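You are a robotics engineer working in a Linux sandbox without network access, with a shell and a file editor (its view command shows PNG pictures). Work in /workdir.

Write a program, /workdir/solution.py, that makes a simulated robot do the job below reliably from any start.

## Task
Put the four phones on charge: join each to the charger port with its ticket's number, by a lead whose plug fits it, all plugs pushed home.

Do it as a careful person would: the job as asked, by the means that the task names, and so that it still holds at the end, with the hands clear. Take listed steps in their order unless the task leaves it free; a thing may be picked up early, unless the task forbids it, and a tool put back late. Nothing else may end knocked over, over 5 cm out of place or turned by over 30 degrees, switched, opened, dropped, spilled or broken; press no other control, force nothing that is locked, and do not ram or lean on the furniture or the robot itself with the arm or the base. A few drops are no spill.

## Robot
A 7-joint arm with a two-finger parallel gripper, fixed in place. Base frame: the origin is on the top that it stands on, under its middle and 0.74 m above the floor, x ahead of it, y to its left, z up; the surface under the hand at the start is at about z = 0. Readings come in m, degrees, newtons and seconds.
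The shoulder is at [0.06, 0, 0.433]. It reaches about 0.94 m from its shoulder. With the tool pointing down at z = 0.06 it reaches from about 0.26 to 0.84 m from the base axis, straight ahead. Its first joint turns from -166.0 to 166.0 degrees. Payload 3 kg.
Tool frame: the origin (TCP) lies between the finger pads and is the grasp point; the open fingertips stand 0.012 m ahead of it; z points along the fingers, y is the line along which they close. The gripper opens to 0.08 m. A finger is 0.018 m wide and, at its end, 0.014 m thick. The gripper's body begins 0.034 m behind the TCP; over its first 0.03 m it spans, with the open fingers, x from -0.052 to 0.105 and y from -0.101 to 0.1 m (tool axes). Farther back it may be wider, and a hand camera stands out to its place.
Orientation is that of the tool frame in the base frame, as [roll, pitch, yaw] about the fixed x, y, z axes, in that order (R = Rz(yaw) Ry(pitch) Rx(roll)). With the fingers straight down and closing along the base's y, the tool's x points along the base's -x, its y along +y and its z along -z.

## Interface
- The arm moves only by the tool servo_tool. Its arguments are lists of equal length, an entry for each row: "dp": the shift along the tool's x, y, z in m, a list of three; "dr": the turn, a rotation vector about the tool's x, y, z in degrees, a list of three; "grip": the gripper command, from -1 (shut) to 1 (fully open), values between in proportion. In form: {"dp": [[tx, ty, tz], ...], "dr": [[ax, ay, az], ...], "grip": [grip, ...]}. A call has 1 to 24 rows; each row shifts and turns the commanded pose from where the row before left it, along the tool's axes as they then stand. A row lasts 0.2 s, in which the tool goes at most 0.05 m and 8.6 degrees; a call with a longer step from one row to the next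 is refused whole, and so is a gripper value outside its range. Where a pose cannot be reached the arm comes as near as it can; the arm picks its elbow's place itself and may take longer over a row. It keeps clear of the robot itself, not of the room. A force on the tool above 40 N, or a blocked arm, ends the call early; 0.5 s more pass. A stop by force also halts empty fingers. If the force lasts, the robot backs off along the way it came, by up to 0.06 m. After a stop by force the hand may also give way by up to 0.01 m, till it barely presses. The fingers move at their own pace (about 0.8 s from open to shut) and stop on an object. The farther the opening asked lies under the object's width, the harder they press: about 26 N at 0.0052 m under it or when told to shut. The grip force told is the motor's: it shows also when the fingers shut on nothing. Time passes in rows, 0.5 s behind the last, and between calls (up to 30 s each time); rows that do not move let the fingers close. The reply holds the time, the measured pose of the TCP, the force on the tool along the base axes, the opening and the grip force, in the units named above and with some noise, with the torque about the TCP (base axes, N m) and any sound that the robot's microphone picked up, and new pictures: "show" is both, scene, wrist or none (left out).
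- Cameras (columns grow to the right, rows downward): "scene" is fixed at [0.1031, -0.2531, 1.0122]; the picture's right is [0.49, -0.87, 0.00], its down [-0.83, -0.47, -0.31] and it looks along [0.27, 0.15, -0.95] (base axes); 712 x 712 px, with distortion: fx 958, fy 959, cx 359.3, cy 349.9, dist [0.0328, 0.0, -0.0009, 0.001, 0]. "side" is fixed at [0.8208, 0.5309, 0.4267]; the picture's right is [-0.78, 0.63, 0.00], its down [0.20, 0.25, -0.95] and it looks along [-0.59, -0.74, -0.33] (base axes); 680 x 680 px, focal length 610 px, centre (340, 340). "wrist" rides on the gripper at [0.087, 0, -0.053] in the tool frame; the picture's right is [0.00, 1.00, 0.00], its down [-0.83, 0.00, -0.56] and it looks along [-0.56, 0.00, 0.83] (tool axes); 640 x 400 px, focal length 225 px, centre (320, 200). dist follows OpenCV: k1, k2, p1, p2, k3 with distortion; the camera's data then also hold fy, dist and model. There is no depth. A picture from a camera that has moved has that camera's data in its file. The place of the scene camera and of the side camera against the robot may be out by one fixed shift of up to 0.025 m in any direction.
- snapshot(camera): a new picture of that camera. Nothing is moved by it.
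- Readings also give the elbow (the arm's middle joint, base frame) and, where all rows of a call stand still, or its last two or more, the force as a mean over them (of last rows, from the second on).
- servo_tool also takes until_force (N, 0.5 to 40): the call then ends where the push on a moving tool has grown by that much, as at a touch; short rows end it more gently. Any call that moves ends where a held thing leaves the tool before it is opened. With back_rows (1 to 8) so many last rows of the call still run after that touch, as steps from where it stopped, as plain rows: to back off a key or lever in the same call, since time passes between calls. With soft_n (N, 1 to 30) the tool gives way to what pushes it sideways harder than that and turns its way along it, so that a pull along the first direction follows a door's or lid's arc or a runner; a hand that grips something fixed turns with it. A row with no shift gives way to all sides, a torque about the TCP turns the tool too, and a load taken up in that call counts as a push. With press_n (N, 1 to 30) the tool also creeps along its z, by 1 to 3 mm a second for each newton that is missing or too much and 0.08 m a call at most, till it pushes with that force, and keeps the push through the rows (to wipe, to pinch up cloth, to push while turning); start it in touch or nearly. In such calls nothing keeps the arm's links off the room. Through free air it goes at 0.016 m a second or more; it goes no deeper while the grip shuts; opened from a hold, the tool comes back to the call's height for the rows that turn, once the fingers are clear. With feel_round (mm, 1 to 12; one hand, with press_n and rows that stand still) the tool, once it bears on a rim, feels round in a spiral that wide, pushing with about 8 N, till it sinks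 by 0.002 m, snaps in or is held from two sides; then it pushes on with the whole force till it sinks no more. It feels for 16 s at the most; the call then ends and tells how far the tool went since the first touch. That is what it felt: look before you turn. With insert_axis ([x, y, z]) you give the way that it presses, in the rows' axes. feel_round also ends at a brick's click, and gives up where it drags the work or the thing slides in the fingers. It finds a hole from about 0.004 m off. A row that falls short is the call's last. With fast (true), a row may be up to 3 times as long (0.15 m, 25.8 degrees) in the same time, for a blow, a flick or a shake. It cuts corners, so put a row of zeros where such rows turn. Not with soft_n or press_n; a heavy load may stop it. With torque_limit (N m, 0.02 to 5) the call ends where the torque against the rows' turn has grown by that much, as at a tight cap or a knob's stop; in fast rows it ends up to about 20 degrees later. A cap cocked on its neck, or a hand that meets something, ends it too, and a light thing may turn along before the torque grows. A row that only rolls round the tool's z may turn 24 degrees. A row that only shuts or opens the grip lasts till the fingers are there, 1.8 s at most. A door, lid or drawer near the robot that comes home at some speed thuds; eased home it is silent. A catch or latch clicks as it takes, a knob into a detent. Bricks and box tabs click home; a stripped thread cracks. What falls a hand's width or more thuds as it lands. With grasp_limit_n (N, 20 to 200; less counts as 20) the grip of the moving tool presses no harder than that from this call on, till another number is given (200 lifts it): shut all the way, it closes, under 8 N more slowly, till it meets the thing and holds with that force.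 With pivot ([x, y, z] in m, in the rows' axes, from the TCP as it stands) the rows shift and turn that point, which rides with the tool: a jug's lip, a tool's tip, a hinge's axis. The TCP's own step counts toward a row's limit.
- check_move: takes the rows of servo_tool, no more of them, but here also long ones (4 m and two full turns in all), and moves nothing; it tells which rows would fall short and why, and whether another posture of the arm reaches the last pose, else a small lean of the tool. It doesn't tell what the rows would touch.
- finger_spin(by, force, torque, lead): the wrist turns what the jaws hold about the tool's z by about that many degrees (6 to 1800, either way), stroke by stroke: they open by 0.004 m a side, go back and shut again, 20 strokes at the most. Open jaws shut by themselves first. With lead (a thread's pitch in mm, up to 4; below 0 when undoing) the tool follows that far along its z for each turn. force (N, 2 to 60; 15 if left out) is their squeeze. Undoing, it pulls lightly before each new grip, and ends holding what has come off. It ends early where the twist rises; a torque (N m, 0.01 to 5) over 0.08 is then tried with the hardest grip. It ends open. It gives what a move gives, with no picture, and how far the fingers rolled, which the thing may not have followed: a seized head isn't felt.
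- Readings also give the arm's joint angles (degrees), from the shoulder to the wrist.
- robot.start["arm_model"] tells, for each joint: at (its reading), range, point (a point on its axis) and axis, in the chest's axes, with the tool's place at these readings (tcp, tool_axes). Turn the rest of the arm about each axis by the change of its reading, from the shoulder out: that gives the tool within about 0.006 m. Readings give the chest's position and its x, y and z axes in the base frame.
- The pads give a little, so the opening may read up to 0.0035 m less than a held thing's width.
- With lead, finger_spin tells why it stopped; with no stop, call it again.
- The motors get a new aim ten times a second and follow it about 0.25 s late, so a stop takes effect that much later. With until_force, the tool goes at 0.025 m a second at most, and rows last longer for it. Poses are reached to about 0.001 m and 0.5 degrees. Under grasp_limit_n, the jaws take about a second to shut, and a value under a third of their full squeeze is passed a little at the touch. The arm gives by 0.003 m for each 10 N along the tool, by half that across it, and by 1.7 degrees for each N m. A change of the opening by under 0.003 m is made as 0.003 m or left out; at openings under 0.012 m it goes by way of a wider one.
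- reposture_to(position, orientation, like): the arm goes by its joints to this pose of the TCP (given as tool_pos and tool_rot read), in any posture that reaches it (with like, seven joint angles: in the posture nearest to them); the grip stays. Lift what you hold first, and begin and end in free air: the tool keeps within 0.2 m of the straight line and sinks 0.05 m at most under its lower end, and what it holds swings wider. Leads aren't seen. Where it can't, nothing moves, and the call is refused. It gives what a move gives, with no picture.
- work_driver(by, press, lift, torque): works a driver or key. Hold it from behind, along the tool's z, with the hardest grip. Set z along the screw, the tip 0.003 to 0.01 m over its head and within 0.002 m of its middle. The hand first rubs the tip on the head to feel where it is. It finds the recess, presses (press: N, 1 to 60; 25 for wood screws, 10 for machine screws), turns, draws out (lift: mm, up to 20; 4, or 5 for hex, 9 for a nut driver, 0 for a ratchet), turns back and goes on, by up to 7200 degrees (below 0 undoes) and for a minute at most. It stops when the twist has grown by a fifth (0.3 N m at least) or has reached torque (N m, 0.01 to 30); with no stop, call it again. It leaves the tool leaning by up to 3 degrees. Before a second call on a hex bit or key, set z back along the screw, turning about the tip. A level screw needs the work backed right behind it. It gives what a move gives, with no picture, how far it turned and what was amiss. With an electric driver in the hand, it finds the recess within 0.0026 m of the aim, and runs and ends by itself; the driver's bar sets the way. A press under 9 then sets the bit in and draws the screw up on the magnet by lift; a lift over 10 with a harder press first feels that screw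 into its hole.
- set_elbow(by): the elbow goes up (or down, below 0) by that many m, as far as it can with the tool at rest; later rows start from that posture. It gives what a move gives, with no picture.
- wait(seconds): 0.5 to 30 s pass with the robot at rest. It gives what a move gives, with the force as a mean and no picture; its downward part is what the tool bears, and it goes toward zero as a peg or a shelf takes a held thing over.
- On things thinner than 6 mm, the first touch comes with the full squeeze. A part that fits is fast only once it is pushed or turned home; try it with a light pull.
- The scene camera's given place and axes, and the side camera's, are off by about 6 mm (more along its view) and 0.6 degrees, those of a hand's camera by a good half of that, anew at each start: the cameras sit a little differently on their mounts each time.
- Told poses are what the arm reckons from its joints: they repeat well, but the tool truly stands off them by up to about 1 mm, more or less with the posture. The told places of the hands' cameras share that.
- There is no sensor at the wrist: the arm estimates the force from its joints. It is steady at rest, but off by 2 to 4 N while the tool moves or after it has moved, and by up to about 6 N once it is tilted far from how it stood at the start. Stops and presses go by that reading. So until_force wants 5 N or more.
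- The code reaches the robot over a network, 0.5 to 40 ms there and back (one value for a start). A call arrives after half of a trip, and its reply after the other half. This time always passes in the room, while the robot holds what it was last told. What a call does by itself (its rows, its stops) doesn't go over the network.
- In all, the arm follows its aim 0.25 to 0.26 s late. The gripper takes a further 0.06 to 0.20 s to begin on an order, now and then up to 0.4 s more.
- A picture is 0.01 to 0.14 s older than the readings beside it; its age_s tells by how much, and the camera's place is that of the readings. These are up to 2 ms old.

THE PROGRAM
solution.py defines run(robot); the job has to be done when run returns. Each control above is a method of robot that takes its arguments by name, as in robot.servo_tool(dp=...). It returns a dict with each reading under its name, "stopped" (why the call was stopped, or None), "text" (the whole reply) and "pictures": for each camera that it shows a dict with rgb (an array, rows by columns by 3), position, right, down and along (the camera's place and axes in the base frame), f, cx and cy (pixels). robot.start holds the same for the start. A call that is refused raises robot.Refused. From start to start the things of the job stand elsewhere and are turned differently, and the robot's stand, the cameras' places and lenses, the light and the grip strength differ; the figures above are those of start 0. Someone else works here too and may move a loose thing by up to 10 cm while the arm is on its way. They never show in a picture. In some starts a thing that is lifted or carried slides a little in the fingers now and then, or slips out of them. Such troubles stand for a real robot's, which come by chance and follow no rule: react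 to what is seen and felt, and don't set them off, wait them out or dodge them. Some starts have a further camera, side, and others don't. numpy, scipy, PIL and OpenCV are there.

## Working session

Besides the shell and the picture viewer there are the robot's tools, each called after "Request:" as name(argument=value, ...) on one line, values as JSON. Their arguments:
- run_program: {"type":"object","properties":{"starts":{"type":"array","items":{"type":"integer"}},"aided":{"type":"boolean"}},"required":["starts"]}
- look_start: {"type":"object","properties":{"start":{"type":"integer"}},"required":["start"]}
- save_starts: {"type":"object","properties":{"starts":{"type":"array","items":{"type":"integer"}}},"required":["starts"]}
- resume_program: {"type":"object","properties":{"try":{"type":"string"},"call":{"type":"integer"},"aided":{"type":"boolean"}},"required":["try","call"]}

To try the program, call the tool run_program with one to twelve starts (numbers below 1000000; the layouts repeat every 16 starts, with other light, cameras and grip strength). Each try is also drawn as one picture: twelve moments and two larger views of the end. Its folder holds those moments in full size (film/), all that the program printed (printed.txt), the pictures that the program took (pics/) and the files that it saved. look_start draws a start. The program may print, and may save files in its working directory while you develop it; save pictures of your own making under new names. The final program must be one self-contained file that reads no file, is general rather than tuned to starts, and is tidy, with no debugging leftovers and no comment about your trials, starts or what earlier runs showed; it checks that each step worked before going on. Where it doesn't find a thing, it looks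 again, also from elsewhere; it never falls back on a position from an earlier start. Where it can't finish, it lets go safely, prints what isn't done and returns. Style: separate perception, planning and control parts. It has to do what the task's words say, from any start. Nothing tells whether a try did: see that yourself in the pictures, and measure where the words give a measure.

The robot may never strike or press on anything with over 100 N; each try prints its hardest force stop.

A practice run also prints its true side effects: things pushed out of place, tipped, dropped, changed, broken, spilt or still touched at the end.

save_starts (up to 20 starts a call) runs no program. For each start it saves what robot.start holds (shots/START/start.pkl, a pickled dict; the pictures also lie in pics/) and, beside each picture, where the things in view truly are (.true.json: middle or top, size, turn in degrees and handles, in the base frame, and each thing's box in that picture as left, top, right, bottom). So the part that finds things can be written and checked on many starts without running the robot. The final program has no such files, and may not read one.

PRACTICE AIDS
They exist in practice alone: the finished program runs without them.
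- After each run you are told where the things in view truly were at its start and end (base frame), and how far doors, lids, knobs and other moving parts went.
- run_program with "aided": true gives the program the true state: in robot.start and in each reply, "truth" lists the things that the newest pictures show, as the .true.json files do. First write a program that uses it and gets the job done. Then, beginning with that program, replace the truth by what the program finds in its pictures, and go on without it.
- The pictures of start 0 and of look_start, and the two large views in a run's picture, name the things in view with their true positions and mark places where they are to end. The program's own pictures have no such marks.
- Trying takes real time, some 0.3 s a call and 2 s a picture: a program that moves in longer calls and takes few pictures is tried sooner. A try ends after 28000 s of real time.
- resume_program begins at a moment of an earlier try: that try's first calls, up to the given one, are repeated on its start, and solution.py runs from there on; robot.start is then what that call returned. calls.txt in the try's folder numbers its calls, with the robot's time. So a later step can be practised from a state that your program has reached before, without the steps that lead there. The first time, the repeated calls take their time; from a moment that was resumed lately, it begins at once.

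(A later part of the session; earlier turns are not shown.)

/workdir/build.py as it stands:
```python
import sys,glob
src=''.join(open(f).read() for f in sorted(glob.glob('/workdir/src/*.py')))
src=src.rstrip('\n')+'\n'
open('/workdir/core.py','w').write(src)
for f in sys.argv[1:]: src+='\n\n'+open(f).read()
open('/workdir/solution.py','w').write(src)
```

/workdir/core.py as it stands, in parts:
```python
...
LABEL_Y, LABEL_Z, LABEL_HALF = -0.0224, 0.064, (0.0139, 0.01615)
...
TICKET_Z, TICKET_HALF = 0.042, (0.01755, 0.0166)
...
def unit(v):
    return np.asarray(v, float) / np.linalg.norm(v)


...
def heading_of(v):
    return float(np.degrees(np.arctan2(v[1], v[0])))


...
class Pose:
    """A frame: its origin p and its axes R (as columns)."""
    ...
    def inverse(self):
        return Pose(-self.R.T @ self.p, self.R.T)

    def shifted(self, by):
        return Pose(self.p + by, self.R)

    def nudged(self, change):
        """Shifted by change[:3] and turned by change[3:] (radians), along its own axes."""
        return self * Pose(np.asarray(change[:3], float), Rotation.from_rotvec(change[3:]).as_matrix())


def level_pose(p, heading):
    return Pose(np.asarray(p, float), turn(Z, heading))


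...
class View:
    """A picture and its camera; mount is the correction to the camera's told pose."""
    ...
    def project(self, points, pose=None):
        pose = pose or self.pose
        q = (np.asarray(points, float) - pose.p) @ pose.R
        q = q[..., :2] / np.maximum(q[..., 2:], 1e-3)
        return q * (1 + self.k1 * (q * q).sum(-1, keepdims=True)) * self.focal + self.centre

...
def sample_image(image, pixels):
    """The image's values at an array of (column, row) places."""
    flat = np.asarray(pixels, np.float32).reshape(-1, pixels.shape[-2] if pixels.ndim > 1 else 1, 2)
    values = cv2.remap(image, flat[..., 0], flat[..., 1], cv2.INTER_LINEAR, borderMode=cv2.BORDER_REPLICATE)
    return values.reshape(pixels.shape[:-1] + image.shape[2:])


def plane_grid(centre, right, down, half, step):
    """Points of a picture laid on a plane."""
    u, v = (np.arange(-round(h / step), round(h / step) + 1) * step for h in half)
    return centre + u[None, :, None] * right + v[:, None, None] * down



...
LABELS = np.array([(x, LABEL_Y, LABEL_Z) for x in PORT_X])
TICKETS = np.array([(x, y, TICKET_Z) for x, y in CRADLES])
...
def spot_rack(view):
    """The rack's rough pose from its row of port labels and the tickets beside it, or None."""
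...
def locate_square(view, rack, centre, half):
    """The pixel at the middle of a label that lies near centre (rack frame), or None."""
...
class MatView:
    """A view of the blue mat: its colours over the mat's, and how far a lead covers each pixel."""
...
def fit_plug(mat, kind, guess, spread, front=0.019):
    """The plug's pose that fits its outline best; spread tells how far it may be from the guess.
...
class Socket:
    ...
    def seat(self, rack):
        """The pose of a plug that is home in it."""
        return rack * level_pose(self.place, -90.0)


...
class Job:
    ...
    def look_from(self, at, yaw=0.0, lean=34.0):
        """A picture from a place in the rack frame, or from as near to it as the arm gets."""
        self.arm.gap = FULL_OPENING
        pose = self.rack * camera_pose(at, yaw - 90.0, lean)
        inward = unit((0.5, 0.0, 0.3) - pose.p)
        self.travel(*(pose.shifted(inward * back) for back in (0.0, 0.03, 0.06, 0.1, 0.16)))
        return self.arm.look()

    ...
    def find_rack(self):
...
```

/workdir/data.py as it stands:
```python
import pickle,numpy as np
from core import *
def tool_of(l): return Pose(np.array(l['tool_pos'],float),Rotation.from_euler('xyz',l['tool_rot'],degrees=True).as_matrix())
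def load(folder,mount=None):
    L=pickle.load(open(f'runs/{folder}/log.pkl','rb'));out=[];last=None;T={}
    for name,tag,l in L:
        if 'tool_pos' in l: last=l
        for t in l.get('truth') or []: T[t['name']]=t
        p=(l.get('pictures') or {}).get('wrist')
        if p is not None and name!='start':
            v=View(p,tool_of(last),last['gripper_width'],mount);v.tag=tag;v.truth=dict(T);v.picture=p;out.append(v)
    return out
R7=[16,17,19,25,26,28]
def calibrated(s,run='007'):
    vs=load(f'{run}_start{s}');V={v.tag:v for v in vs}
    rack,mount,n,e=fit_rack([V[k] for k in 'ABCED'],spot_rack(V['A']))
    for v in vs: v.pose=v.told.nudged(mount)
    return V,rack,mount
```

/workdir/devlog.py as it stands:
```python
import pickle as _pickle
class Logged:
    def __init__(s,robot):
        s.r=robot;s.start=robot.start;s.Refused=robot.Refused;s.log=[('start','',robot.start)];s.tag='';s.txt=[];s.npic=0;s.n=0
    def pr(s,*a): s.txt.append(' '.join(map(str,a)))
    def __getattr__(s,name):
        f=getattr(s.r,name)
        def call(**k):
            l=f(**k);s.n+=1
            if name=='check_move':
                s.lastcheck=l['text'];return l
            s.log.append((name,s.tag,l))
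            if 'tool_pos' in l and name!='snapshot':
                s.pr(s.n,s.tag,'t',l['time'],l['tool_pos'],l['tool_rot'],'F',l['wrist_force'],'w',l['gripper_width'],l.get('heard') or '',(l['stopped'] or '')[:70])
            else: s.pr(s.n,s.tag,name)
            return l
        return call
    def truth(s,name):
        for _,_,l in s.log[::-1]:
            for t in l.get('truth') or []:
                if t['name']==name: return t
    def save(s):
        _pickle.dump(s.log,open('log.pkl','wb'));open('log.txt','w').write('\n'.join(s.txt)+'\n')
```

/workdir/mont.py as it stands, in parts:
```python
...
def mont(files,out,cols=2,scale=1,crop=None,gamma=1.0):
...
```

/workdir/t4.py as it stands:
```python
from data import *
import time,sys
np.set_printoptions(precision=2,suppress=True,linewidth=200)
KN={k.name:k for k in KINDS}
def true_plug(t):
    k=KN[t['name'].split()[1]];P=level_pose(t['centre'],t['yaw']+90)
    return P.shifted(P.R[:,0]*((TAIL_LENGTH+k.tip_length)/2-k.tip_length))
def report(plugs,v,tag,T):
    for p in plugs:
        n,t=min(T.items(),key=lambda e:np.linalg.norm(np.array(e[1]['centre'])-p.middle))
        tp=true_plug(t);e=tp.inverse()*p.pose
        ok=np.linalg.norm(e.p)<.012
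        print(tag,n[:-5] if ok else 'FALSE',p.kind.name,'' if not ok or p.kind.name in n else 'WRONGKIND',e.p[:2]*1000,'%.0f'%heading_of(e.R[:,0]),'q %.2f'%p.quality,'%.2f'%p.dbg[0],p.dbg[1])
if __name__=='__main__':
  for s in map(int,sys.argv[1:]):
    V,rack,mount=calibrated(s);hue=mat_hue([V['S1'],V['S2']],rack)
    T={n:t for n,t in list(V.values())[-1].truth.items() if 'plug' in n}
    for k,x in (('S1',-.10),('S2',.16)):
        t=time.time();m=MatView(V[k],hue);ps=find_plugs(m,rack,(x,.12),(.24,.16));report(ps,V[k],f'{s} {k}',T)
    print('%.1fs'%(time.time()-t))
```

```bash
cd /workdir && cat mont.py && cat > t8.py <<'E'
from t7 import *
import pickle
def helds(folder):
    L=pickle.load(open(f'runs/{folder}/log.pkl','rb'));last=None;st=None;out=[]
    for i,(c,t,l) in enumerate(L):
        if 'tool_pos' in l: last=l
        if c=='state' and t=='measure_held': st=l
        if c=='snapshot' and t=='measure_held':
            v=View(l['pictures']['wrist'],tool_of(last),last['gripper_width'],st['mount'])
            out.append((i,v,st,l.get('truth')))
    return out
def crop(v,P,kind,z=4):
    c=v.project(P(-X*.008));x0,y0=int(c[0])-45,int(c[1])-45
    im=v.rgb[y0:y0+90,x0:x0+90][...,::-1]
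    im=np.clip(255*(im/np.percentile(im,98))**.7,0,255).astype(np.uint8)
    im=cv2.resize(im,None,fx=z,fy=z,interpolation=cv2.INTER_CUBIC)
    return im,lambda pts:((v.project(pts)-(x0,y0)+.5)*z-.5)
def draw(im,f,P,k,col):
    for pts in ([(0,-k.width/2,0),(0,k.width/2,0),(-.022,k.width/2,0),(-.022,-k.width/2,0)],[(0,-k.tip_width/2,0),(k.tip_length,-k.tip_width/2,0),(k.tip_length,k.tip_width/2,0),(0,k.tip_width/2,0)]):
        cv2.polylines(im,[np.round(f(P(pts))*16).astype(np.int32)],True,col,1,cv2.LINE_AA,4)
if __name__=='__main__':
    H=helds(sys.argv[1]);ims=[]
    for j in map(int,sys.argv[2:]):
        i,v,st,T=H[j];k=KN[st['kind']];held=Pose(*st['held'])
        m=MatView(v,st['hue']);p=fit_plug(m,k,v.tool*held,(0.002,0.001,0,0,0,0))
        im,f=crop(v,v.tool*held,k);raw=im.copy();draw(im,f,p.pose,k,(0,0,255))
        print(j,i,k.name,held.p*1000,(v.tool.inverse()*p.pose).p*1000,'q %.2f'%p.quality,st['mount'][:3]*1000,np.degrees(st['mount'][3:]))
        ims+=[np.vstack([raw,im])]
    print(len(H))
    mont(ims,'dbg/a.png',cols=len(ims))
E
python3 t8.py 008_start20 0 1 7 8
```

```text
import sys,cv2,numpy as np
def mont(files,out,cols=2,scale=1,crop=None,gamma=1.0):
    ims=[]
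    for f in files:
        im=cv2.imread(f) if isinstance(f,str) else f
        if crop: im=im[crop[1]:crop[3],crop[0]:crop[2]]
        if scale!=1: im=cv2.resize(im,None,fx=scale,fy=scale,interpolation=cv2.INTER_CUBIC if scale>1 else cv2.INTER_AREA)
        if gamma!=1: im=(255*(im/255.)**gamma).astype(np.uint8)
        im=im.copy()
        if isinstance(f,str): cv2.putText(im,f.split('/')[-1][:-4],(4,14),0,0.45,(0,255,255),1)
        ims.append(im)
    H=max(i.shape[0] for i in ims);W=max(i.shape[1] for i in ims)
    ims=[np.pad(i,((0,H-i.shape[0]),(0,W-i.shape[1]),(0,0))) for i in ims]
    while len(ims)%cols: ims.append(ims[0]*0)
    cv2.imwrite(out,np.vstack([np.hstack(ims[i:i+cols]) for i in range(0,len(ims),cols)]))
0 29 flat [12.04  0.   11.93] [12.87  0.93 12.04] q 0.92 [-3.12  3.16 -6.08] [-0.42  0.08  0.25]
1 50 flat [31.96  0.28 12.28] [31.17  0.38 12.18] q 0.86 [-3.12  3.16 -6.08] [-0.42  0.08  0.25]
7 280 wide [12.04  0.   11.93] [12.29  0.93 11.96] q 0.97 [-3.12  3.16 -6.08] [-0.42  0.08  0.25]
8 320 wide [10.74  0.   15.99] [19.84  0.41 19.31] q 0.64 [-3.12  3.16 -6.08] [-0.42  0.08  0.25]
43
```

View /workdir/dbg/a.png

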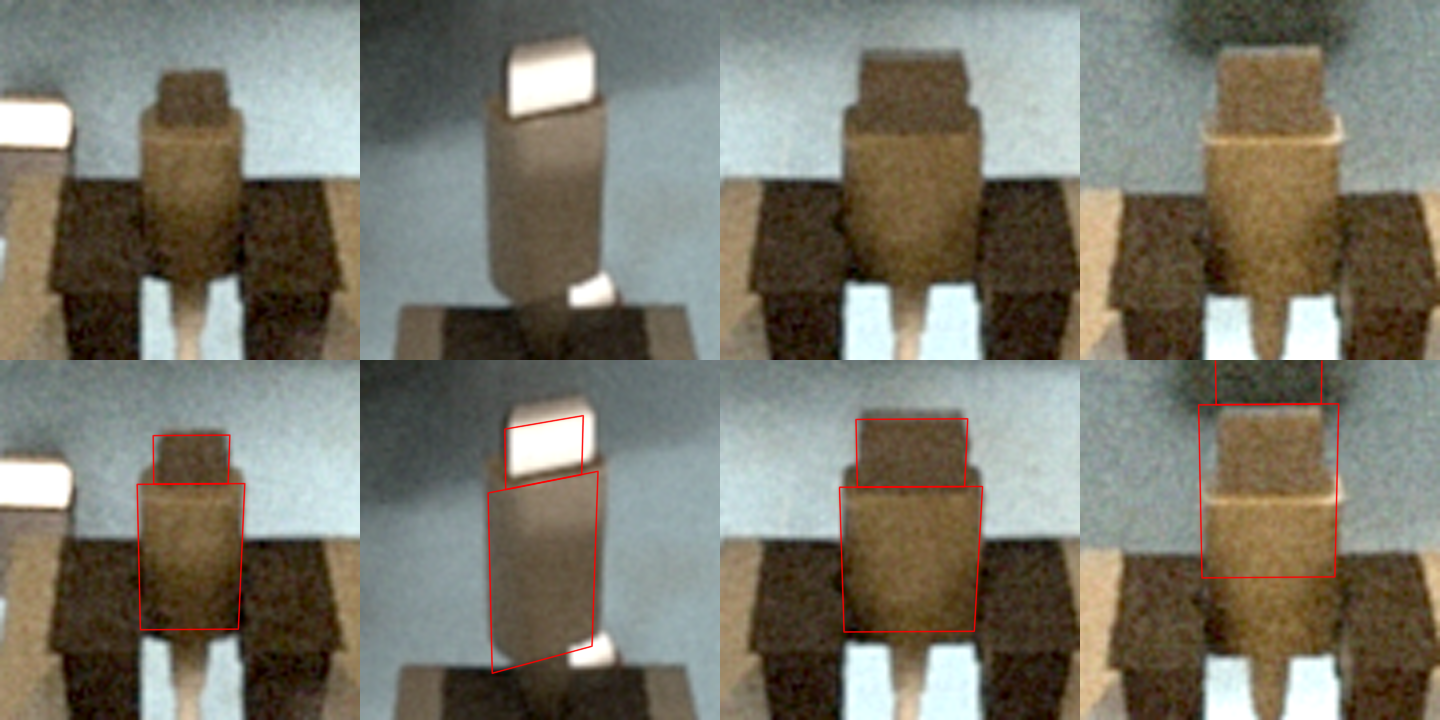

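```bash
cd /workdir && cat > ins.py <<'E'
from t4 import *
import pickle
def tries(folder):
    L=pickle.load(open(f'runs/{folder}/log.pkl','rb'));st=None;out=[]
    for i,(c,t,l) in enumerate(L):
        if c=='state' and t=='plug_in':
            st=l;k=KN[st['kind']];held=Pose(*st['held']);rack=Pose(*st['rack']);seat=rack*level_pose(st['seat'],-90);cur=[];out.append((i,k,st['seat'],held,cur))
        elif t=='plug_in' and 'tool_pos' in l:
            P=seat.inverse()*tool_of(l)*held
            if l['stopped'] or l.get('heard'):
                cur.append('%.1f(%.1f,%.1f)%s'%((P.p[0]+k.tip_length)*1000,P.p[1]*1000,P.p[2]*1000,'S' if 'snap' in str(l.get('heard')) else ''))
    return out
if __name__=='__main__':
  for f in sys.argv[1:]:
    for i,k,s,held,cur in tries(f): print(i,k.name,'X%.0f'%(s[0]*1000),held.p*1000,' '.join(cur))
E
python3 ins.py 008_start20; grep -E '^<< measure_held' runs/008_start20/log.txt | awk '{print $NF}' | sort | uniq -c | sort -rn | head -3
```

```text
30 flat X196 [12.87  0.93 12.04] 2.0(0.0,0.5) 2.0(0.0,0.3) 2.1(-0.1,-0.4) 3.0(-0.0,-0.6) 8.1(0.1,-0.0)S
51 flat X-198 [31.17  0.38 12.18] 0.7(1.3,-0.1) 0.3(1.4,0.9) 0.7(1.4,-0.3) -0.6(2.7,0.6) -0.2(0.6,1.0) -1.4(1.8,2.9) -1.4(1.4,-1.0)
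91 flat X196 [13.42  1.13 12.12] 2.0(1.1,-0.0) 1.8(1.5,-0.0) 3.1(1.6,-1.4) 7.6(1.3,-1.2)S
111 flat X-198 [30.54  0.67 11.81] -0.1(1.6,0.3) 0.1(1.5,0.4) -0.3(1.6,-0.5) -1.4(3.0,0.9) -1.3(0.9,1.3) -1.5(2.0,2.2) 0.1(1.4,-1.4)
151 flat X196 [13.77  0.95 12.17] 3.5(1.8,-0.5) 7.9(1.5,-0.3)S
165 flat X-198 [31.4   0.84 12.13] 0.0(1.5,-0.8) 0.0(1.7,-1.2) -0.1(1.5,-2.8) -0.9(2.5,-1.3) 0.7(0.5,-1.6) -0.3(1.8,-0.3) -1.0(1.2,-3.9)
235 flat X196 [10.9   0.97 11.77] 1.9(2.2,-0.4) 0.8(2.5,0.2) 0.6(2.6,-1.2) 0.7(3.7,0.6) 2.6(1.0,0.2) 7.3(0.5,0.3)S
281 wide X17 [12.29  0.93 11.96] -0.1(-0.5,0.5) 1.8(0.3,0.5) 0.3(-0.2,-0.3) 1.5(0.5,-0.1) 0.4(-1.4,0.9) 1.1(-0.4,1.2) 0.5(-0.3,-2.2)
617 round X-118 [13.11  1.07 11.57] 9.8(0.2,0.2) 15.5(0.3,-0.2)S
907 wide X-17 [13.64  0.92 12.15] 2.7(0.4,0.8) 10.0(0.3,1.0)S
     33 None
      3 12.2]
      2 12.1]
```

```bash
cd /workdir && cat > t9.py <<'E'
from t8 import *
ims=[]
for s in (16,19,25):
    V,rack,mount=calibrated(s)
    for k in ('S1','D'):
        v=V[k];c=v.project(v.tool((0,0,.005)));x0,y0=int(c[0])-150,int(c[1])-35;z=3
        im=np.clip(v.rgb[y0:y0+80,x0:x0+300,::-1],0,255).astype(np.uint8)
        im=(255*(im/255.)**.7).astype(np.uint8)
        im=cv2.resize(im,None,fx=z,fy=z,interpolation=cv2.INTER_CUBIC)
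        f=lambda pts:((v.project(pts)-(x0,y0)+.5)*z-.5)
        if k=='S1':
          for sd in (-1,1):
            w=v.opening/2
            pts=np.array([(-.009,w,.012),(.009,w,.012),(.009,w+.014,.012),(.009,w,.012),(.009,w,-.009)])*(1,sd,1)
            cv2.polylines(im,[np.round(f(v.tool(pts))*16).astype(np.int32)],False,(0,0,255),1,cv2.LINE_AA,4)
        ims.append(im)
mont(ims,'dbg/a.png',cols=2)
E
python3 t9.py
```

```text
(no output)
```

View /workdir/dbg/a.png

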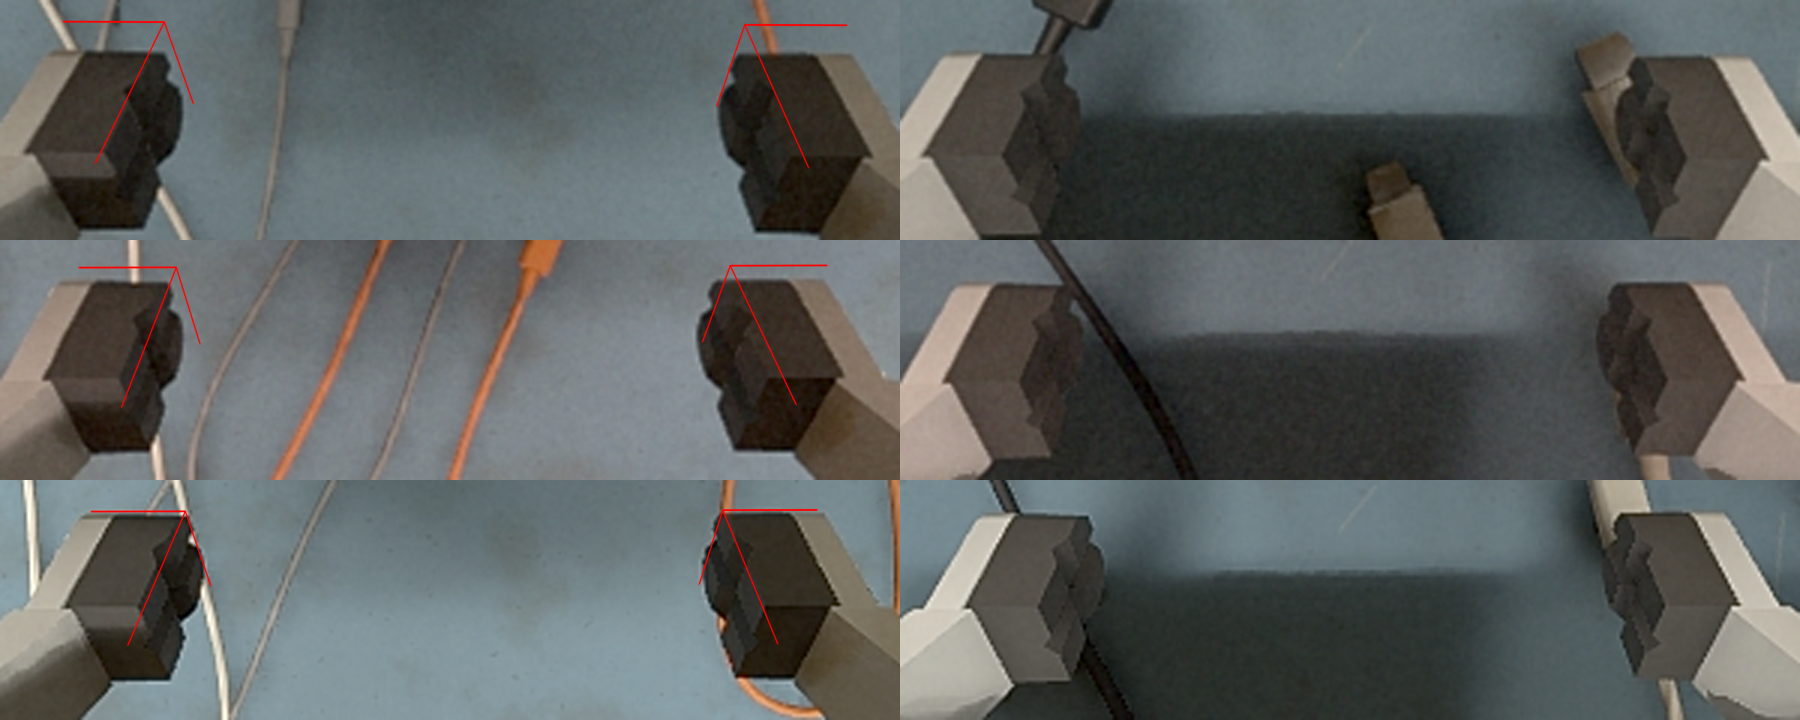

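```bash
cd /workdir && cat > t9.py <<'E'
from t8 import *
for s in R7:
    V,rack,mount=calibrated(s)
    v=V['S1'];print(s,mount[:3]*1000,np.degrees(mount[3:]),v.focal,v.centre,v.k1,(v.tool.inverse()*v.told).p*1000, [round(v.picture[k],3) for k in ('age_s',) if k in v.picture])
    pts=v.tool([(.009,-.04,.012),(.009,.04,.012)])
    print('   told',v.project(pts,v.told).ravel(),'ba',v.project(pts).ravel())
    g=v.rgb.mean(2)
    for p in v.project(v.tool([(.009,-.045,.012),(.009,.045,.012)])):
        col=g[int(p[1])-8:int(p[1])+16,int(p[0])-2:int(p[0])+3].mean(1);d=-np.diff(col);print('   edge',int(p[1])-8+np.argmax(d)+.5,end='')
    print()
E
python3 t9.py
```

```text
16 [2.14 3.23 4.16] [-0.11 -0.31 -0.08] [225.2 225.2] [320. 200.] 0.0 [ 84.73  -0.73 -54.05] [0.028]
   told [229.08 258.77 414.41 259.15] ba [221.24 252.86 414.74 253.78]
   edge 262.5   edge 263.5
17 [-1.31  1.02 -1.73] [0.05 0.33 0.08] [225.2 225.2] [320. 200.] 0.0 [ 86.69  -1.22 -52.77] [0.031]
   told [230.23 264.41 415.45 264.09] ba [233.38 261.41 415.36 260.56]
   edge 265.5   edge 264.5
19 [-1.77  1.13 -0.25] [0.38 0.22 0.1 ] [225.2 225.2] [320. 200.] 0.0 [ 86.4   -1.85 -53.12] [0.049]
   told [231.88 263.56 416.94 263.53] ba [235.17 262.62 420.04 262.07]
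   edge 267.5   edge 266.5
25 [ 1.45  2.14 -3.06] [-0.   -0.07  0.21] [225.2 225.2] [320. 200.] 0.0 [ 87.84  -0.3  -52.18] [0.095]
   told [228.09 267.5  413.13 267.72] ba [228.16 260.95 407.56 260.55]
   edge 262.5   edge 261.5
26 [ 2.05 -1.36 -1.63] [-0.04  0.29  0.09] [225.2 225.2] [320. 200.] 0.0 [ 84.64  -0.21 -54.2 ] [0.036]
   told [228.16 258.   413.26 258.27] ba [223.75 260.25 405.8  259.99]
   edge 270.5   edge 270.5
28 [-0.96  3.19 -1.56] [ 0.22 -0.24 -0.02] [225.2 225.2] [320. 200.] 0.0 [ 84.76   0.92 -54.  ] [0.023]
   told [224.54 259.79 410.04 259.68] ba [229.26 252.36 411.99 252.5 ]
   edge 262.5   edge 262.5
```

```bash
cd /workdir && cat > t9.py <<'E'
from t8 import *
PAD=0.0095
def pad_corners(opening): return np.array([(0.009,side*(opening/2+PAD),0.012) for side in (-1,1)])
def locate_pads(views):
    view=views[0]
    shade=cv2.GaussianBlur(np.mean([np.log(v.rgb.sum(2)+30) for v in views],0),(0,0),0.5)
    shifts=plane_grid(np.zeros(2),*np.eye(2),(20,20),0.2)
    out=[]
    for corner in pad_corners(view.opening):
        out_=Y*np.sign(corner[1]);score=[]
        for run,across,reach in ((-out_,Z,np.linspace(.001,.006,8)),(-Z,out_,np.linspace(.003,.016,12))):
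            edge=view.project(view.tool(corner+reach[:,None]*run),view.told)
            n=unit((edge[-1]-edge[0])[::-1]*(1,-1))
            n*=np.sign(n@(view.project(view.tool(corner+across*.001),view.told)-view.project(view.tool(corner),view.told)))
            score.append(np.mean([sample_image(shade,shifts+p+n)-sample_image(shade,shifts+p-n) for p in edge],0))
        total=np.sqrt(np.maximum(score[0],0)*np.maximum(score[1],0))
        b=np.unravel_index(np.argmax(total),total.shape)
        out.append(view.project(view.tool(corner),view.told)+shifts[b])
    return np.array(out),shade
if __name__=='__main__':
  ims=[]
  for s in R7:
    V,rack,mount=calibrated(s)
    vs=[V[k] for k in 'ABCED'];px,shade=locate_pads(vs);v=vs[0]
    px2,_=locate_pads([V['S1'],V['S2']])
    print(s,px.ravel(),(px2-px).ravel(),(px-v.project(v.tool(pad_corners(v.opening)))).ravel(),v.opening)
    im=shade[235:315,180:460];im=cv2.resize(((im-im.min())/np.ptp(im)*255).astype(np.uint8),None,fx=3,fy=3,interpolation=cv2.INTER_CUBIC);im=cv2.cvtColor(im,8)
    for p in px: cv2.circle(im,tuple(np.round((p-(180,235)+.5)*3-.5).astype(int)),3,(0,0,255),1)
    ims.append(im)
  mont(ims,'dbg/a.png',cols=2)
E
python3 t9.py; cat x6.py | head -40
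```

```text
16 [193.41 263.02 439.01 263.84] [ 0.07 -0.09  0.02  0.16] [-4.49  9.34  1.6   9.07] 0.08
17 [207.3  265.96 436.56 265.01] [-0.1   0.08  0.3   0.03] [-4.62  5.12 -0.8   5.17] 0.0802
19 [207.25 267.32 440.17 266.96] [-0.03 -0.16  0.05 -0.04] [-5.63  5.27 -1.19  5.52] 0.0799
25 [204.06 261.94 430.52 261.12] [-0.22  0.13  0.06  0.03] [-2.57  1.26  2.39  1.21] 0.0799
26 [199.73 270.02 427.71 270.09] [0.07 0.15 0.15 0.01] [-2.65  9.29 -0.07  9.75] 0.08
28 [209.09 262.99 438.09 261.94] [0.09 0.01 0.22 0.13] [ 2.05 10.08  4.89  8.77] 0.0799
RACKS=[(0.336,-0.216,-45),(.44,.135,0),(.44,.085,0),(.44,-.065,0),(.39,.085,0),(.301,-.251,-45)]
def run(robot):
    r=Logged(robot);arm=Arm(r)
    try:
        rack=None
        for c in ('wrist','scene','side'):
            if rack is None and c in robot.start['pictures']: rack=spot_rack(View(robot.start['pictures'][c]))
        if rack is None:
            arm.move(Pose(np.array([.45,.3,.4]),hand_axes(180)))
            rack=spot_rack(View(r.snapshot(camera='scene')['pictures']['scene']))
        def view(tag,at,yaw,lean):
            r.tag=tag
            g=rack*camera_pose(at,-90+yaw,lean)
            if not arm.can_reach(g): r.pr('NOREACH',tag,r.lastcheck[:200]);return
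            arm.move(g,rest=1);return arm.look()
        v=view('A',(0,-.02,.26),0,34)
        rack=spot_rack(v) or rack
        r.pr('RACK',rack.p,heading_of(rack.R[:,0]))
        view('B',(.10,-.04,.20),-60,25)
        view('C',(-.04,-.04,.20),30,25)
        view('E',(-.11,.10,.17),0,52)
        view('D',(.14,.10,.17),0,52)
        view('S2',(.16,.10,.26),0,34)
        view('S1',(-.10,.10,.26),0,34)
        h=heading_of(rack.R[:,0])
        for name in ['orange wide','orange flat','grey round','grey wide','white wide','white flat','black wide','black round']:
            t=r.truth(name+' plug')
            if t is None: r.pr('UNSEEN',name);continue
            c=rack.inverse()(t['centre']);yaw=wrap(t['yaw']+90-h+90)
            if t['centre'][0]<.27: continue
            view(name,(c[0],c[1],.15),yaw,34)
        r.tag='over';arm.move(rack*Pose(np.array([-.10,.08,.15]),hand_axes(-90,10)))
        arm.set_fingers(0.02)
        for lean in (0,10,20,30):
            s=''
            for roll in (14,22,28,34,40):
                R=hand_axes(-90,lean,-roll);p=np.array([-.197,.0325-.0015,.035])-R[:,2]*.0065
                goals=[rack*Pose(p+d,R) for d in ([.04,.04,.03],[0,.02,0],[0,0,0])]
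                ok=arm.can_reach(*goals);s+=f' {roll}:{"ok" if ok else "--"}'
                if not ok and roll==34: r.pr('   ',r.lastcheck[:300].replace('\n',' '))
```

View /workdir/dbg/a.png

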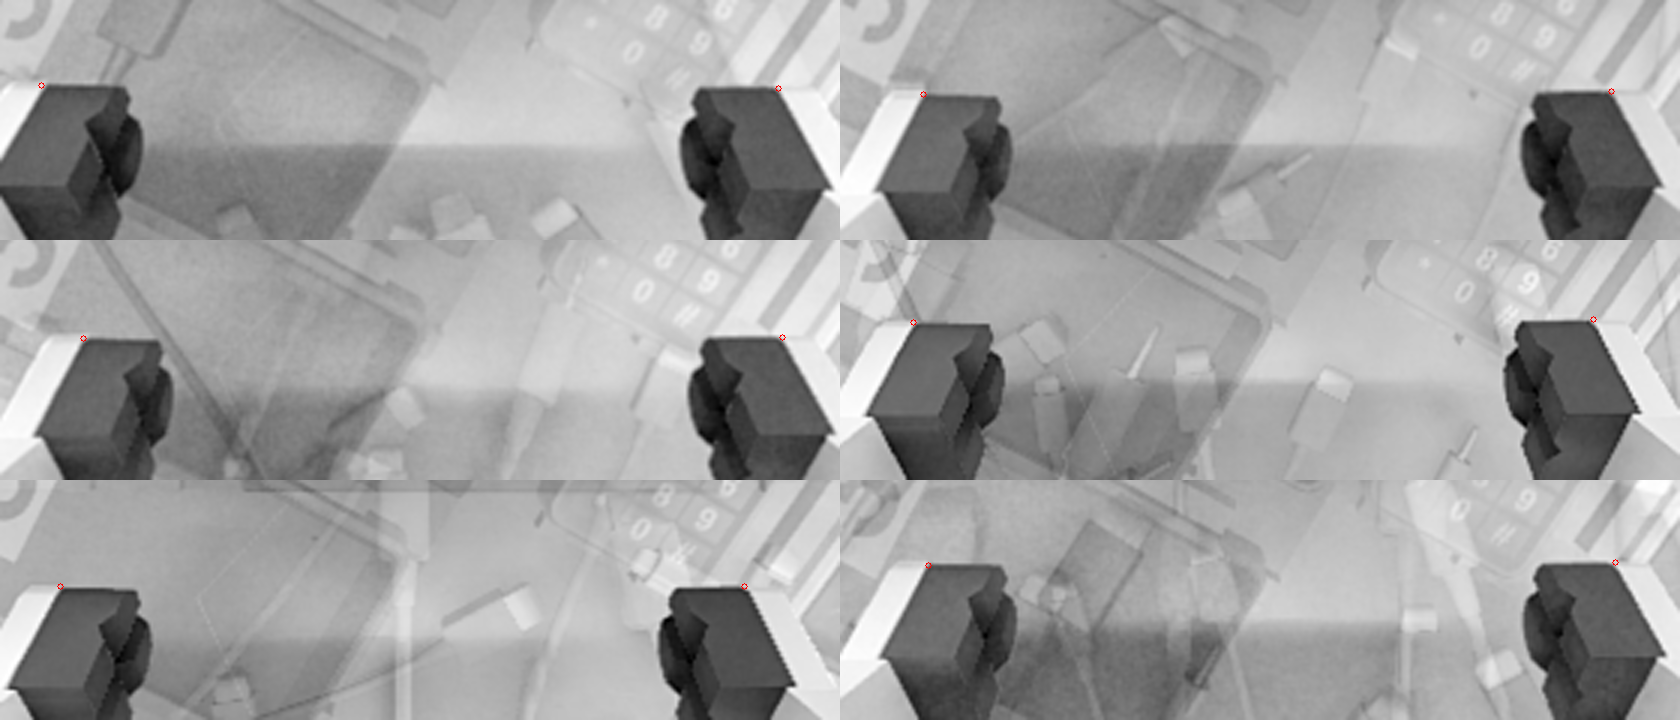

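```bash
cd /workdir && cat > x7.py <<'E'
def run(robot):
    r=Logged(robot);job=Job(r)
    try:
        job.find_rack()
        for tag,at,yaw,lean in (('A',(0,-.02,.26),0,34),('B',(.1,-.04,.2),-60,25),('F',(.06,-.05,.19),-110,30),('G',(.05,-.09,.19),-170,30),('H',(.05,-.06,.17),-170,10),('I',(.05,-.05,.15),-90,55),
              ('J',(.03,-.05,.2),70,30),('C',(-.04,-.04,.2),30,25),('K',(.03,-.05,.15),0,10),('L',(-.06,-.06,.16),0,20),('M',(.12,-.06,.16),0,10),('E',(-.11,.1,.17),0,52),('D',(.14,.1,.17),0,52)):
            r.tag=tag;job.look_from(at,yaw,lean)
    finally:
        for _,_,l in r.log:
            for c,p in list((l.get('pictures') or {}).items()):
                if c!='wrist': del l['pictures'][c]
        r.save()
E
python3 build.py devlog.py x7.py
```

```text
(no output)
```

Request:
run_program(starts=[20,16,19,26])

```text
start 20: the program ran to its end; ended at 37 s after 44 calls; force stops 1, the hardest at 40 N; side effects: none; picture: runs/009_start20/film.png
truly, at the start (base frame, m): black charging lead middle [0.697, 0.353, 0.002]; black wide plug middle [0.662, 0.235, 0.004], turned 176.0 degrees; black round plug middle [0.717, 0.229, 0.004], turned 176.0 degrees; white charging lead middle [0.508, 0.368, 0.002]; white wide plug middle [0.481, 0.248, 0.004], turned -179.0 degrees; white flat plug middle [0.537, 0.25, 0.004], turned -179.0 degrees; grey charging lead middle [0.324, 0.321, 0.002]; grey wide plug middle [0.371, 0.207, 0.004], turned -171.0 degrees; grey round plug middle [0.316, 0.196, 0.004], turned -171.0 degrees; orange charging lead middle [0.194, 0.396, 0.002]; orange wide plug middle [0.256, 0.29, 0.004], turned -163.0 degrees; orange flat plug middle [0.202, 0.274, 0.004], turned -163.0 degrees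; blue customer phone middle [0.558, 0.079, 0.035], turned 180.0 degrees; black customer phone middle [0.637, 0.066, 0.035], turned 180.0 degrees; red customer phone middle [0.322, 0.079, 0.035], turned 180.0 degrees; white customer phone middle [0.243, 0.066, 0.035], turned 180.0 degrees
truly, at the end (base frame, m): black charging lead middle [0.697, 0.353, 0.002]; black wide plug middle [0.662, 0.235, 0.004], turned 176.0 degrees; black round plug middle [0.717, 0.229, 0.004], turned 176.0 degrees; white charging lead middle [0.508, 0.368, 0.002]; white wide plug middle [0.481, 0.248, 0.004], turned -179.0 degrees; white flat plug middle [0.537, 0.25, 0.004], turned -179.0 degrees; grey charging lead middle [0.324, 0.321, 0.002]; grey wide plug middle [0.371, 0.207, 0.004], turned -171.0 degrees; grey round plug middle [0.316, 0.196, 0.004], turned -171.0 degrees; orange charging lead middle [0.194, 0.396, 0.002]; orange wide plug middle [0.256, 0.29, 0.004], turned -163.0 degrees; orange flat plug middle [0.202, 0.274, 0.004], turned -163.0 degrees; blue customer phone middle [0.558, 0.079, 0.035], turned 180.0 degrees; black customer phone middle [0.637, 0.066, 0.035], turned 180.0 degrees; red customer phone middle [0.322, 0.079, 0.035], turned 180.0 degrees; white customer phone middle [0.243, 0.066, 0.035], turned 180.0 degrees

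start 16: the program ran to its end; ended at 38 s after 47 calls; force stops 2, the hardest at 40 N; side effects: none; picture: runs/009_start16/film.png
truly, at the start (base frame, m): black charging lead middle [0.655, -0.286, 0.002]; black wide plug middle [0.534, -0.306, 0.004], turned 112.0 degrees; black round plug middle [0.553, -0.359, 0.004], turned 112.0 degrees; white charging lead middle [0.533, -0.089, 0.003]; white wide plug middle [0.467, -0.193, 0.004], turned 159.0 degrees; white flat plug middle [0.52, -0.21, 0.004], turned 159.0 degrees; grey charging lead middle [0.528, -0.054, 0.003]; grey wide plug middle [0.434, -0.148, 0.005], turned 122.0 degrees; grey round plug middle [0.416, -0.084, 0.004], turned 130.0 degrees; orange charging lead middle [0.289, 0.096, 0.002]; orange wide plug middle [0.265, -0.024, 0.004], turned 155.0 degrees; orange flat plug middle [0.214, 0.001, 0.004], turned 155.0 degrees; blue customer phone middle [0.38, -0.339, 0.035], turned 135.0 degrees; red customer phone middle [0.213, -0.172, 0.035], turned 135.0 degrees; black customer phone middle [0.427, -0.404, 0.035], turned 135.0 degrees
truly, at the end (base frame, m): black charging lead middle [0.655, -0.286, 0.002]; black wide plug middle [0.534, -0.306, 0.004], turned 112.0 degrees; black round plug middle [0.553, -0.359, 0.004], turned 112.0 degrees; white charging lead middle [0.533, -0.089, 0.003]; white wide plug middle [0.467, -0.193, 0.004], turned 159.0 degrees; white flat plug middle [0.52, -0.21, 0.004], turned 159.0 degrees; grey charging lead middle [0.528, -0.054, 0.003]; grey wide plug middle [0.434, -0.148, 0.005], turned 122.0 degrees; grey round plug middle [0.416, -0.084, 0.004], turned 130.0 degrees; orange charging lead middle [0.289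, 0.096, 0.002]; orange wide plug middle [0.265, -0.024, 0.004], turned 155.0 degrees; orange flat plug middle [0.214, 0.001, 0.004], turned 155.0 degrees; blue customer phone middle [0.38, -0.339, 0.035], turned 135.0 degrees; black customer phone middle [0.427, -0.404, 0.035], turned 135.0 degrees; red customer phone middle [0.213, -0.172, 0.035], turned 135.0 degrees; white customer phone middle [0.148, -0.125, 0.035], turned 135.0 degrees

start 19: the program ran to its end; ended at 35 s after 44 calls; force stops 1, the hardest at 40 N; side effects: none; picture: runs/009_start19/film.png
truly, at the start (base frame, m): black charging lead middle [0.617, 0.203, 0.002]; black wide plug middle [0.661, 0.088, 0.004], turned -146.0 degrees; black round plug middle [0.709, 0.117, 0.004], turned -146.0 degrees; white charging lead middle [0.429, 0.323, 0.002]; white wide plug middle [0.406, 0.202, 0.004], turned -177.0 degrees; white flat plug middle [0.462, 0.206, 0.004], turned -177.0 degrees; grey charging lead middle [0.327, 0.284, 0.003]; grey wide plug middle [0.304, 0.163, 0.004], turned 156.0 degrees; grey round plug middle [0.252, 0.184, 0.004], turned 156.0 degrees; orange charging lead middle [0.32, 0.349, 0.002]; orange wide plug middle [0.302, 0.227, 0.004], turned 158.0 degrees; orange flat plug middle [0.25, 0.249, 0.004], turned 158.0 degrees; blue customer phone middle [0.508, 0.029, 0.035], turned 180.0 degrees; black customer phone middle [0.587, 0.016, 0.035], turned 180.0 degrees; red customer phone middle [0.272, 0.029, 0.035], turned 180.0 degrees; white customer phone middle [0.193, 0.016, 0.035], turned 180.0 degrees
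truly, at the end (base frame, m): black charging lead middle [0.617, 0.203, 0.002]; black wide plug middle [0.661, 0.088, 0.004], turned -146.0 degrees; black round plug middle [0.709, 0.117, 0.004], turned -146.0 degrees; white charging lead middle [0.429, 0.323, 0.002]; white wide plug middle [0.406, 0.202, 0.004], turned -177.0 degrees; white flat plug middle [0.462, 0.206, 0.004], turned -177.0 degrees; grey charging lead middle [0.327, 0.284, 0.003]; grey wide plug middle [0.304, 0.163, 0.004], turned 156.0 degrees; grey round plug middle [0.252, 0.184, 0.004], turned 156.0 degrees; orange charging lead middle [0.32, 0.349, 0.002]; orange wide plug middle [0.302, 0.227, 0.004], turned 158.0 degrees; orange flat plug middle [0.25, 0.249, 0.004], turned 158.0 degrees; blue customer phone middle [0.508, 0.029, 0.035], turned 180.0 degrees; black customer phone middle [0.587, 0.016, 0.035], turned 180.0 degrees; red customer phone middle [0.272, 0.029, 0.035], turned 180.0 degrees; white customer phone middle [0.193, 0.016, 0.035], turned 180.0 degrees

start 26: the program ran to its end; ended at 38 s after 47 calls; force stops 2, the hardest at 58 N; side effects: none; picture: runs/009_start26/film.png
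truly, at the start (base frame, m): black charging lead middle [0.578, -0.152, 0.002]; black wide plug middle [0.529, -0.265, 0.005], turned 170.0 degrees; black round plug middle [0.584, -0.278, 0.004], turned 170.0 degrees; white charging lead middle [0.531, -0.183, 0.003]; white wide plug middle [0.432, -0.242, 0.004], turned 144.0 degrees; white flat plug middle [0.464, -0.292, 0.004], turned 135.0 degrees; grey charging lead middle [0.363, -0.079, 0.003]; grey wide plug middle [0.256, -0.137, 0.004], turned 105.0 degrees; grey round plug middle [0.239, -0.084, 0.004], turned 105.0 degrees; orange charging lead middle [0.451, 0.051, -0.002]; orange wide plug middle [0.375, -0.045, 0.004], turned 129.0 degrees; orange flat plug middle [0.341, 0.0, 0.004], turned 129.0 degrees; blue customer phone middle [0.345, -0.374, 0.035], turned 135.0 degrees; black customer phone middle [0.391, -0.439, 0.035], turned 135.0 degrees; red customer phone middle [0.178, -0.207, 0.035], turned 135.0 degrees
truly, at the end (base frame, m): black charging lead middle [0.578, -0.152, 0.002]; black wide plug middle [0.529, -0.265, 0.005], turned 170.0 degrees; black round plug middle [0.584, -0.278, 0.004], turned 170.0 degrees; white charging lead middle [0.531, -0.183, 0.003]; white wide plug middle [0.432, -0.242, 0.004], turned 144.0 degrees; white flat plug middle [0.464, -0.292, 0.004], turned 135.0 degrees; grey charging lead middle [0.363, -0.079, 0.003]; grey wide plug middle [0.256, -0.137, 0.004], turned 105.0 degrees; grey round plug middle [0.239, -0.084, 0.004], turned 105.0 degrees; orange charging lead middle [0.451, 0.051, -0.002]; orange wide plug middle [0.375, -0.045, 0.004], turned 129.0 degrees; orange flat plug middle [0.341, 0.0, 0.004], turned 129.0 degrees; blue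 customer phone middle [0.345, -0.374, 0.035], turned 135.0 degrees; black customer phone middle [0.391, -0.439, 0.035], turned 135.0 degrees; red customer phone middle [0.178, -0.207, 0.035], turned 135.0 degrees; white customer phone middle [0.112, -0.16, 0.035], turned 135.0 degrees
```

```bash
cd /workdir && grep -h 'stopped\|force' runs/009_start*/log.txt | cut -c1-170; cat > t10.py <<'E'
from t9 import *
ORI={20:(.44,.135,0),16:(.336,-.216,-45),19:(.39,.085,0),26:(.301,-.251,-45)}
def ba(views,rack,pads=None,padfree=False,wob=.0002,zfree=False):
    squares=np.vstack([LABELS,TICKETS]);halves=[LABEL_HALF]*4+[TICKET_HALF]*4
    spread=np.concatenate([[.02,.02,3.],[.003]*3,[.008]*3,[.001]*8,[.005 if padfree else .00005]*2,[.002 if zfree else 1e-6]*2,[wob]*3*len(views)])
    start,values=rack,np.zeros(len(spread))
    def unpack(values):
        v=values*spread;pl=squares+np.pad(v[9:17].reshape(4,2),((4,0),(0,1)))
        pl[4:,2]+=v[20]
        cams=[w.told.nudged(v[3:9]).shifted(x) for w,x in zip(views,v[21:].reshape(-1,3))]
        return start*level_pose([v[0],v[1],v[19]],v[2]),v[3:9],pl,cams,v[17:19]
    def misfit(values):
        rack,m,pl,cams,pd=unpack(values);px=[w.project(rack(pl),c) for w,c in zip(views,cams)]
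        r=[(px[i][k]-p)/.2 for i,k,p in seen]+[values]
        if pads is not None:
            w=views[0];c=np.array([(PX+pd[0]*.83,s*(.04+PT+pd[1]),PZ+pd[0]*.56) for s in(-1,1)])
            r.append((w.project(w.tool(c),w.told.nudged(m))-pads).ravel()/.2)
        return np.concatenate(r)
    for _ in range(2):
        seen=[(i,k,locate_square(w,rack,squares[k],halves[k])) for i,w in enumerate(views) for k in range(8)]
        seen=[e for e in seen if e[2] is not None]
        values=least_squares(misfit,values,loss='soft_l1',f_scale=2.).x
        rack,m,pl,cams,pd=unpack(values)
        for w in views: w.pose=w.told.nudged(m)
    e=misfit(values)[:2*len(seen)]*.2
    return rack,m,pd,np.median(abs(e)),(values*spread)[21:].reshape(-1,3),len(seen),(values*spread)[20]
PX,PT,PZ=.009,.0104,.012
if __name__=='__main__':
  for s in ORI:
    vs=[v for v in load(f'009_start{s}') if v.tag];V={v.tag:v for v in vs}
    pads,_=locate_pads(vs);r0=spot_rack(V['A']);T=level_pose([*ORI[s][:2],0],ORI[s][2])
    for keys,kw in (('ABCED',dict(padfree=True)),('ABFGHIJCKLMED',dict(padfree=True,wob=.0004)),('ABFGHIJCKLMED',dict(padfree=True,wob=.0004,zfree=True)),('ABCED',{}),('ABFGJCED',dict(wob=.0004))):
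        for v in vs: v.pose=v.told
        rack,m,pd,e,w,n,tz=ba([V[k] for k in keys],r0,pads,**kw);d=T.inverse()*rack
        print(s,keys[:6],'rack',d.p*1000,'%.2f'%heading_of(d.R[:,0]),'m',m[:3]*1000,np.degrees(m[3:]),'pad',pd*1000,'e %.3f'%e,'wob',w.std(0)*1000,n,'%.2f'%(tz*1000))
E
python3 t10.py
```

```text
20 I t 15.0 [0.3409, -0.2931, 0.0775] [178.7, -55.3, 136.3] F [2.0, -2.1, 3.4] w 0.0799  stopped in row 15: the force on the tool passed its limit at 40 N (the
22 I t 16.4 [0.3518, -0.2706, 0.0775] [-178.9, -55.2, 134.3] F [6.0, -2.2, 6.4] w 0.0799  stopped in row 4: the force on the tool passed its limit at 40 N (the 
20 I t 15.9 [0.4475, 0.035, 0.0781] [178.9, -55.4, -178.9] F [2.4, -0.6, 4.4] w 0.0799  stopped in row 15: the force on the tool passed its limit at 40 N (the
20 I t 16.4 [0.494, 0.0836, 0.0783] [-179.9, -55.1, -179.7] F [0.8, -1.9, 4.8] w 0.0798  stopped in row 15: the force on the tool passed its limit at 40 N (the
20 I t 14.7 [0.3105, -0.3264, 0.0773] [177.4, -56.2, 137.6] F [0.6, 0.1, 4.6] w 0.08  stopped in row 15: the force on the tool passed its limit at 58 N (the
22 I t 16.2 [0.3233, -0.3047, 0.078] [-178.8, -55.1, 133.9] F [-0.3, -1.3, 0.4] w 0.08  stopped in row 5: the force on the tool passed its limit at 40 N (the 
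20 ABCED rack [ 0.99  2.54 -0.  ] -0.27 m [-4.49  3.94 -5.71] [-0.27 -0.01  0.39] pad [-4.56 -0.31] e 0.043 wob [0.28 0.45 0.15] 26 0.00
20 ABFGHI rack [ 0.66  1.99 -0.  ] -0.35 m [-4.27  3.42 -5.81] [-0.34 -0.01  0.46] pad [-4.21 -0.25] e 0.037 wob [0.63 0.59 0.14] 55 0.00
20 ABFGHI rack [ 0.62  1.96 -0.68] -0.34 m [-4.25  3.33 -5.16] [-0.35 -0.    0.46] pad [-3.97 -0.57] e 0.036 wob [0.63 0.57 0.12] 55 0.01
20 ABCED rack [ 1.16 -1.05  0.  ] -0.15 m [-4.53 -1.48 -5.81] [-0.8  -0.03  0.28] pad [-0.06 -0.06] e 0.102 wob [1.74 0.25 0.29] 26 -0.00
20 ABFGJC rack [ 0.66 -0.13  0.  ] -0.24 m [-4.39 -0.83 -5.74] [-0.64 -0.03  0.36] pad [-0.23 -0.07] e 0.075 wob [2.4  1.95 0.33] 38 -0.00
16 ABCED rack [-0.42  2.98 -0.  ] 0.26 m [3.14 2.95 4.15] [-0.09 -0.32 -0.21] pad [-3.84  0.34] e 0.030 wob [0.2  0.22 0.07] 25 -0.00
16 ABFGHI rack [ 0.03  3.2  -0.  ] 0.28 m [3.05 3.29 4.33] [-0.05 -0.35 -0.24] pad [-4.06  0.23] e 0.037 wob [0.62 0.36 0.13] 53 -0.00
16 ABFGHI rack [ 0.02  3.2  -0.81] 0.29 m [3.04 3.16 5.12] [-0.08 -0.36 -0.25] pad [-3.76 -0.2 ] e 0.036 wob [0.56 0.38 0.13] 53 -0.06
16 ABCED rack [-0.37 -0.18 -0.  ] 0.22 m [ 3.24 -0.94  4.82] [-0.32 -0.35 -0.19] pad [-0.06  0.01] e 0.078 wob [0.39 1.33 0.34] 25 -0.00
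16 ABFGJC rack [ 0.12  1.09 -0.  ] 0.46 m [ 3.21 -0.51  4.87] [-0.34 -0.41 -0.44] pad [-0.21  0.  ] e 0.076 wob [1.53 1.96 0.28] 35 -0.00
19 ABCED rack [ 0.74  0.48 -0.  ] 0.19 m [-0.02  0.64 -0.3 ] [ 0.35  0.19 -0.05] pad [-1.97 -0.15] e 0.047 wob [0.15 0.58 0.13] 26 -0.00
19 ABFGHI rack [ 1.37  0.7  -0.  ] 0.21 m [-0.35  1.01 -0.2 ] [ 0.4   0.17 -0.12] pad [-2.22 -0.2 ] e 0.042 wob [0.89 0.67 0.09] 55 0.00
19 ABFGHI rack [ 1.34  0.7  -0.38] 0.21 m [-0.32  1.03  0.19] [ 0.43  0.17 -0.11] pad [-2.08 -0.41] e 0.039 wob [0.9  0.67 0.08] 55 0.10
19 ABCED rack [ 0.67 -1.06  0.  ] 0.19 m [-0.01 -1.63 -0.25] [ 0.11  0.19 -0.05] pad [-0.05 -0.04] e 0.057 wob [0.51 0.78 0.2 ] 26 -0.00
19 ABFGJC rack [ 1.31 -0.44  0.  ] 0.39 m [-0.07 -1.19 -0.19] [ 0.19  0.13 -0.28] pad [-0.08 -0.05] e 0.050 wob [0.96 1.39 0.21] 39 -0.00
26 ABCED rack [-0.37  2.56 -0.  ] 0.14 m [ 2.47 -1.24 -1.58] [-0.02  0.31 -0.01] pad [-4.17 -0.36] e 0.034 wob [0.28 0.14 0.05] 25 -0.00
26 ABFGHI rack [-0.23  2.45 -0.  ] 0.17 m [ 2.38 -1.31 -1.42] [-0.02  0.31 -0.06] pad [-4.05 -0.44] e 0.024 wob [0.33 0.22 0.12] 57 0.00
26 ABFGHI rack [-0.24  2.45 -0.55] 0.17 m [ 2.37 -1.36 -0.89] [-0.02  0.31 -0.06] pad [-3.83 -0.71] e 0.026 wob [0.26 0.27 0.12] 57 0.03
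26 ABCED rack [-0.21 -0.88  0.  ] 0.09 m [ 2.65 -6.28 -1.55] [-0.58  0.26  0.02] pad [-0.07 -0.09] e 0.072 wob [0.48 1.45 0.23] 25 -0.00
26 ABFGJC rack [0.23 0.05 0.  ] 0.29 m [ 2.42 -5.32 -1.53] [-0.29  0.28 -0.19] pad [-0.28 -0.14] e 0.062 wob [1.54 2.37 0.38] 39 -0.00
```

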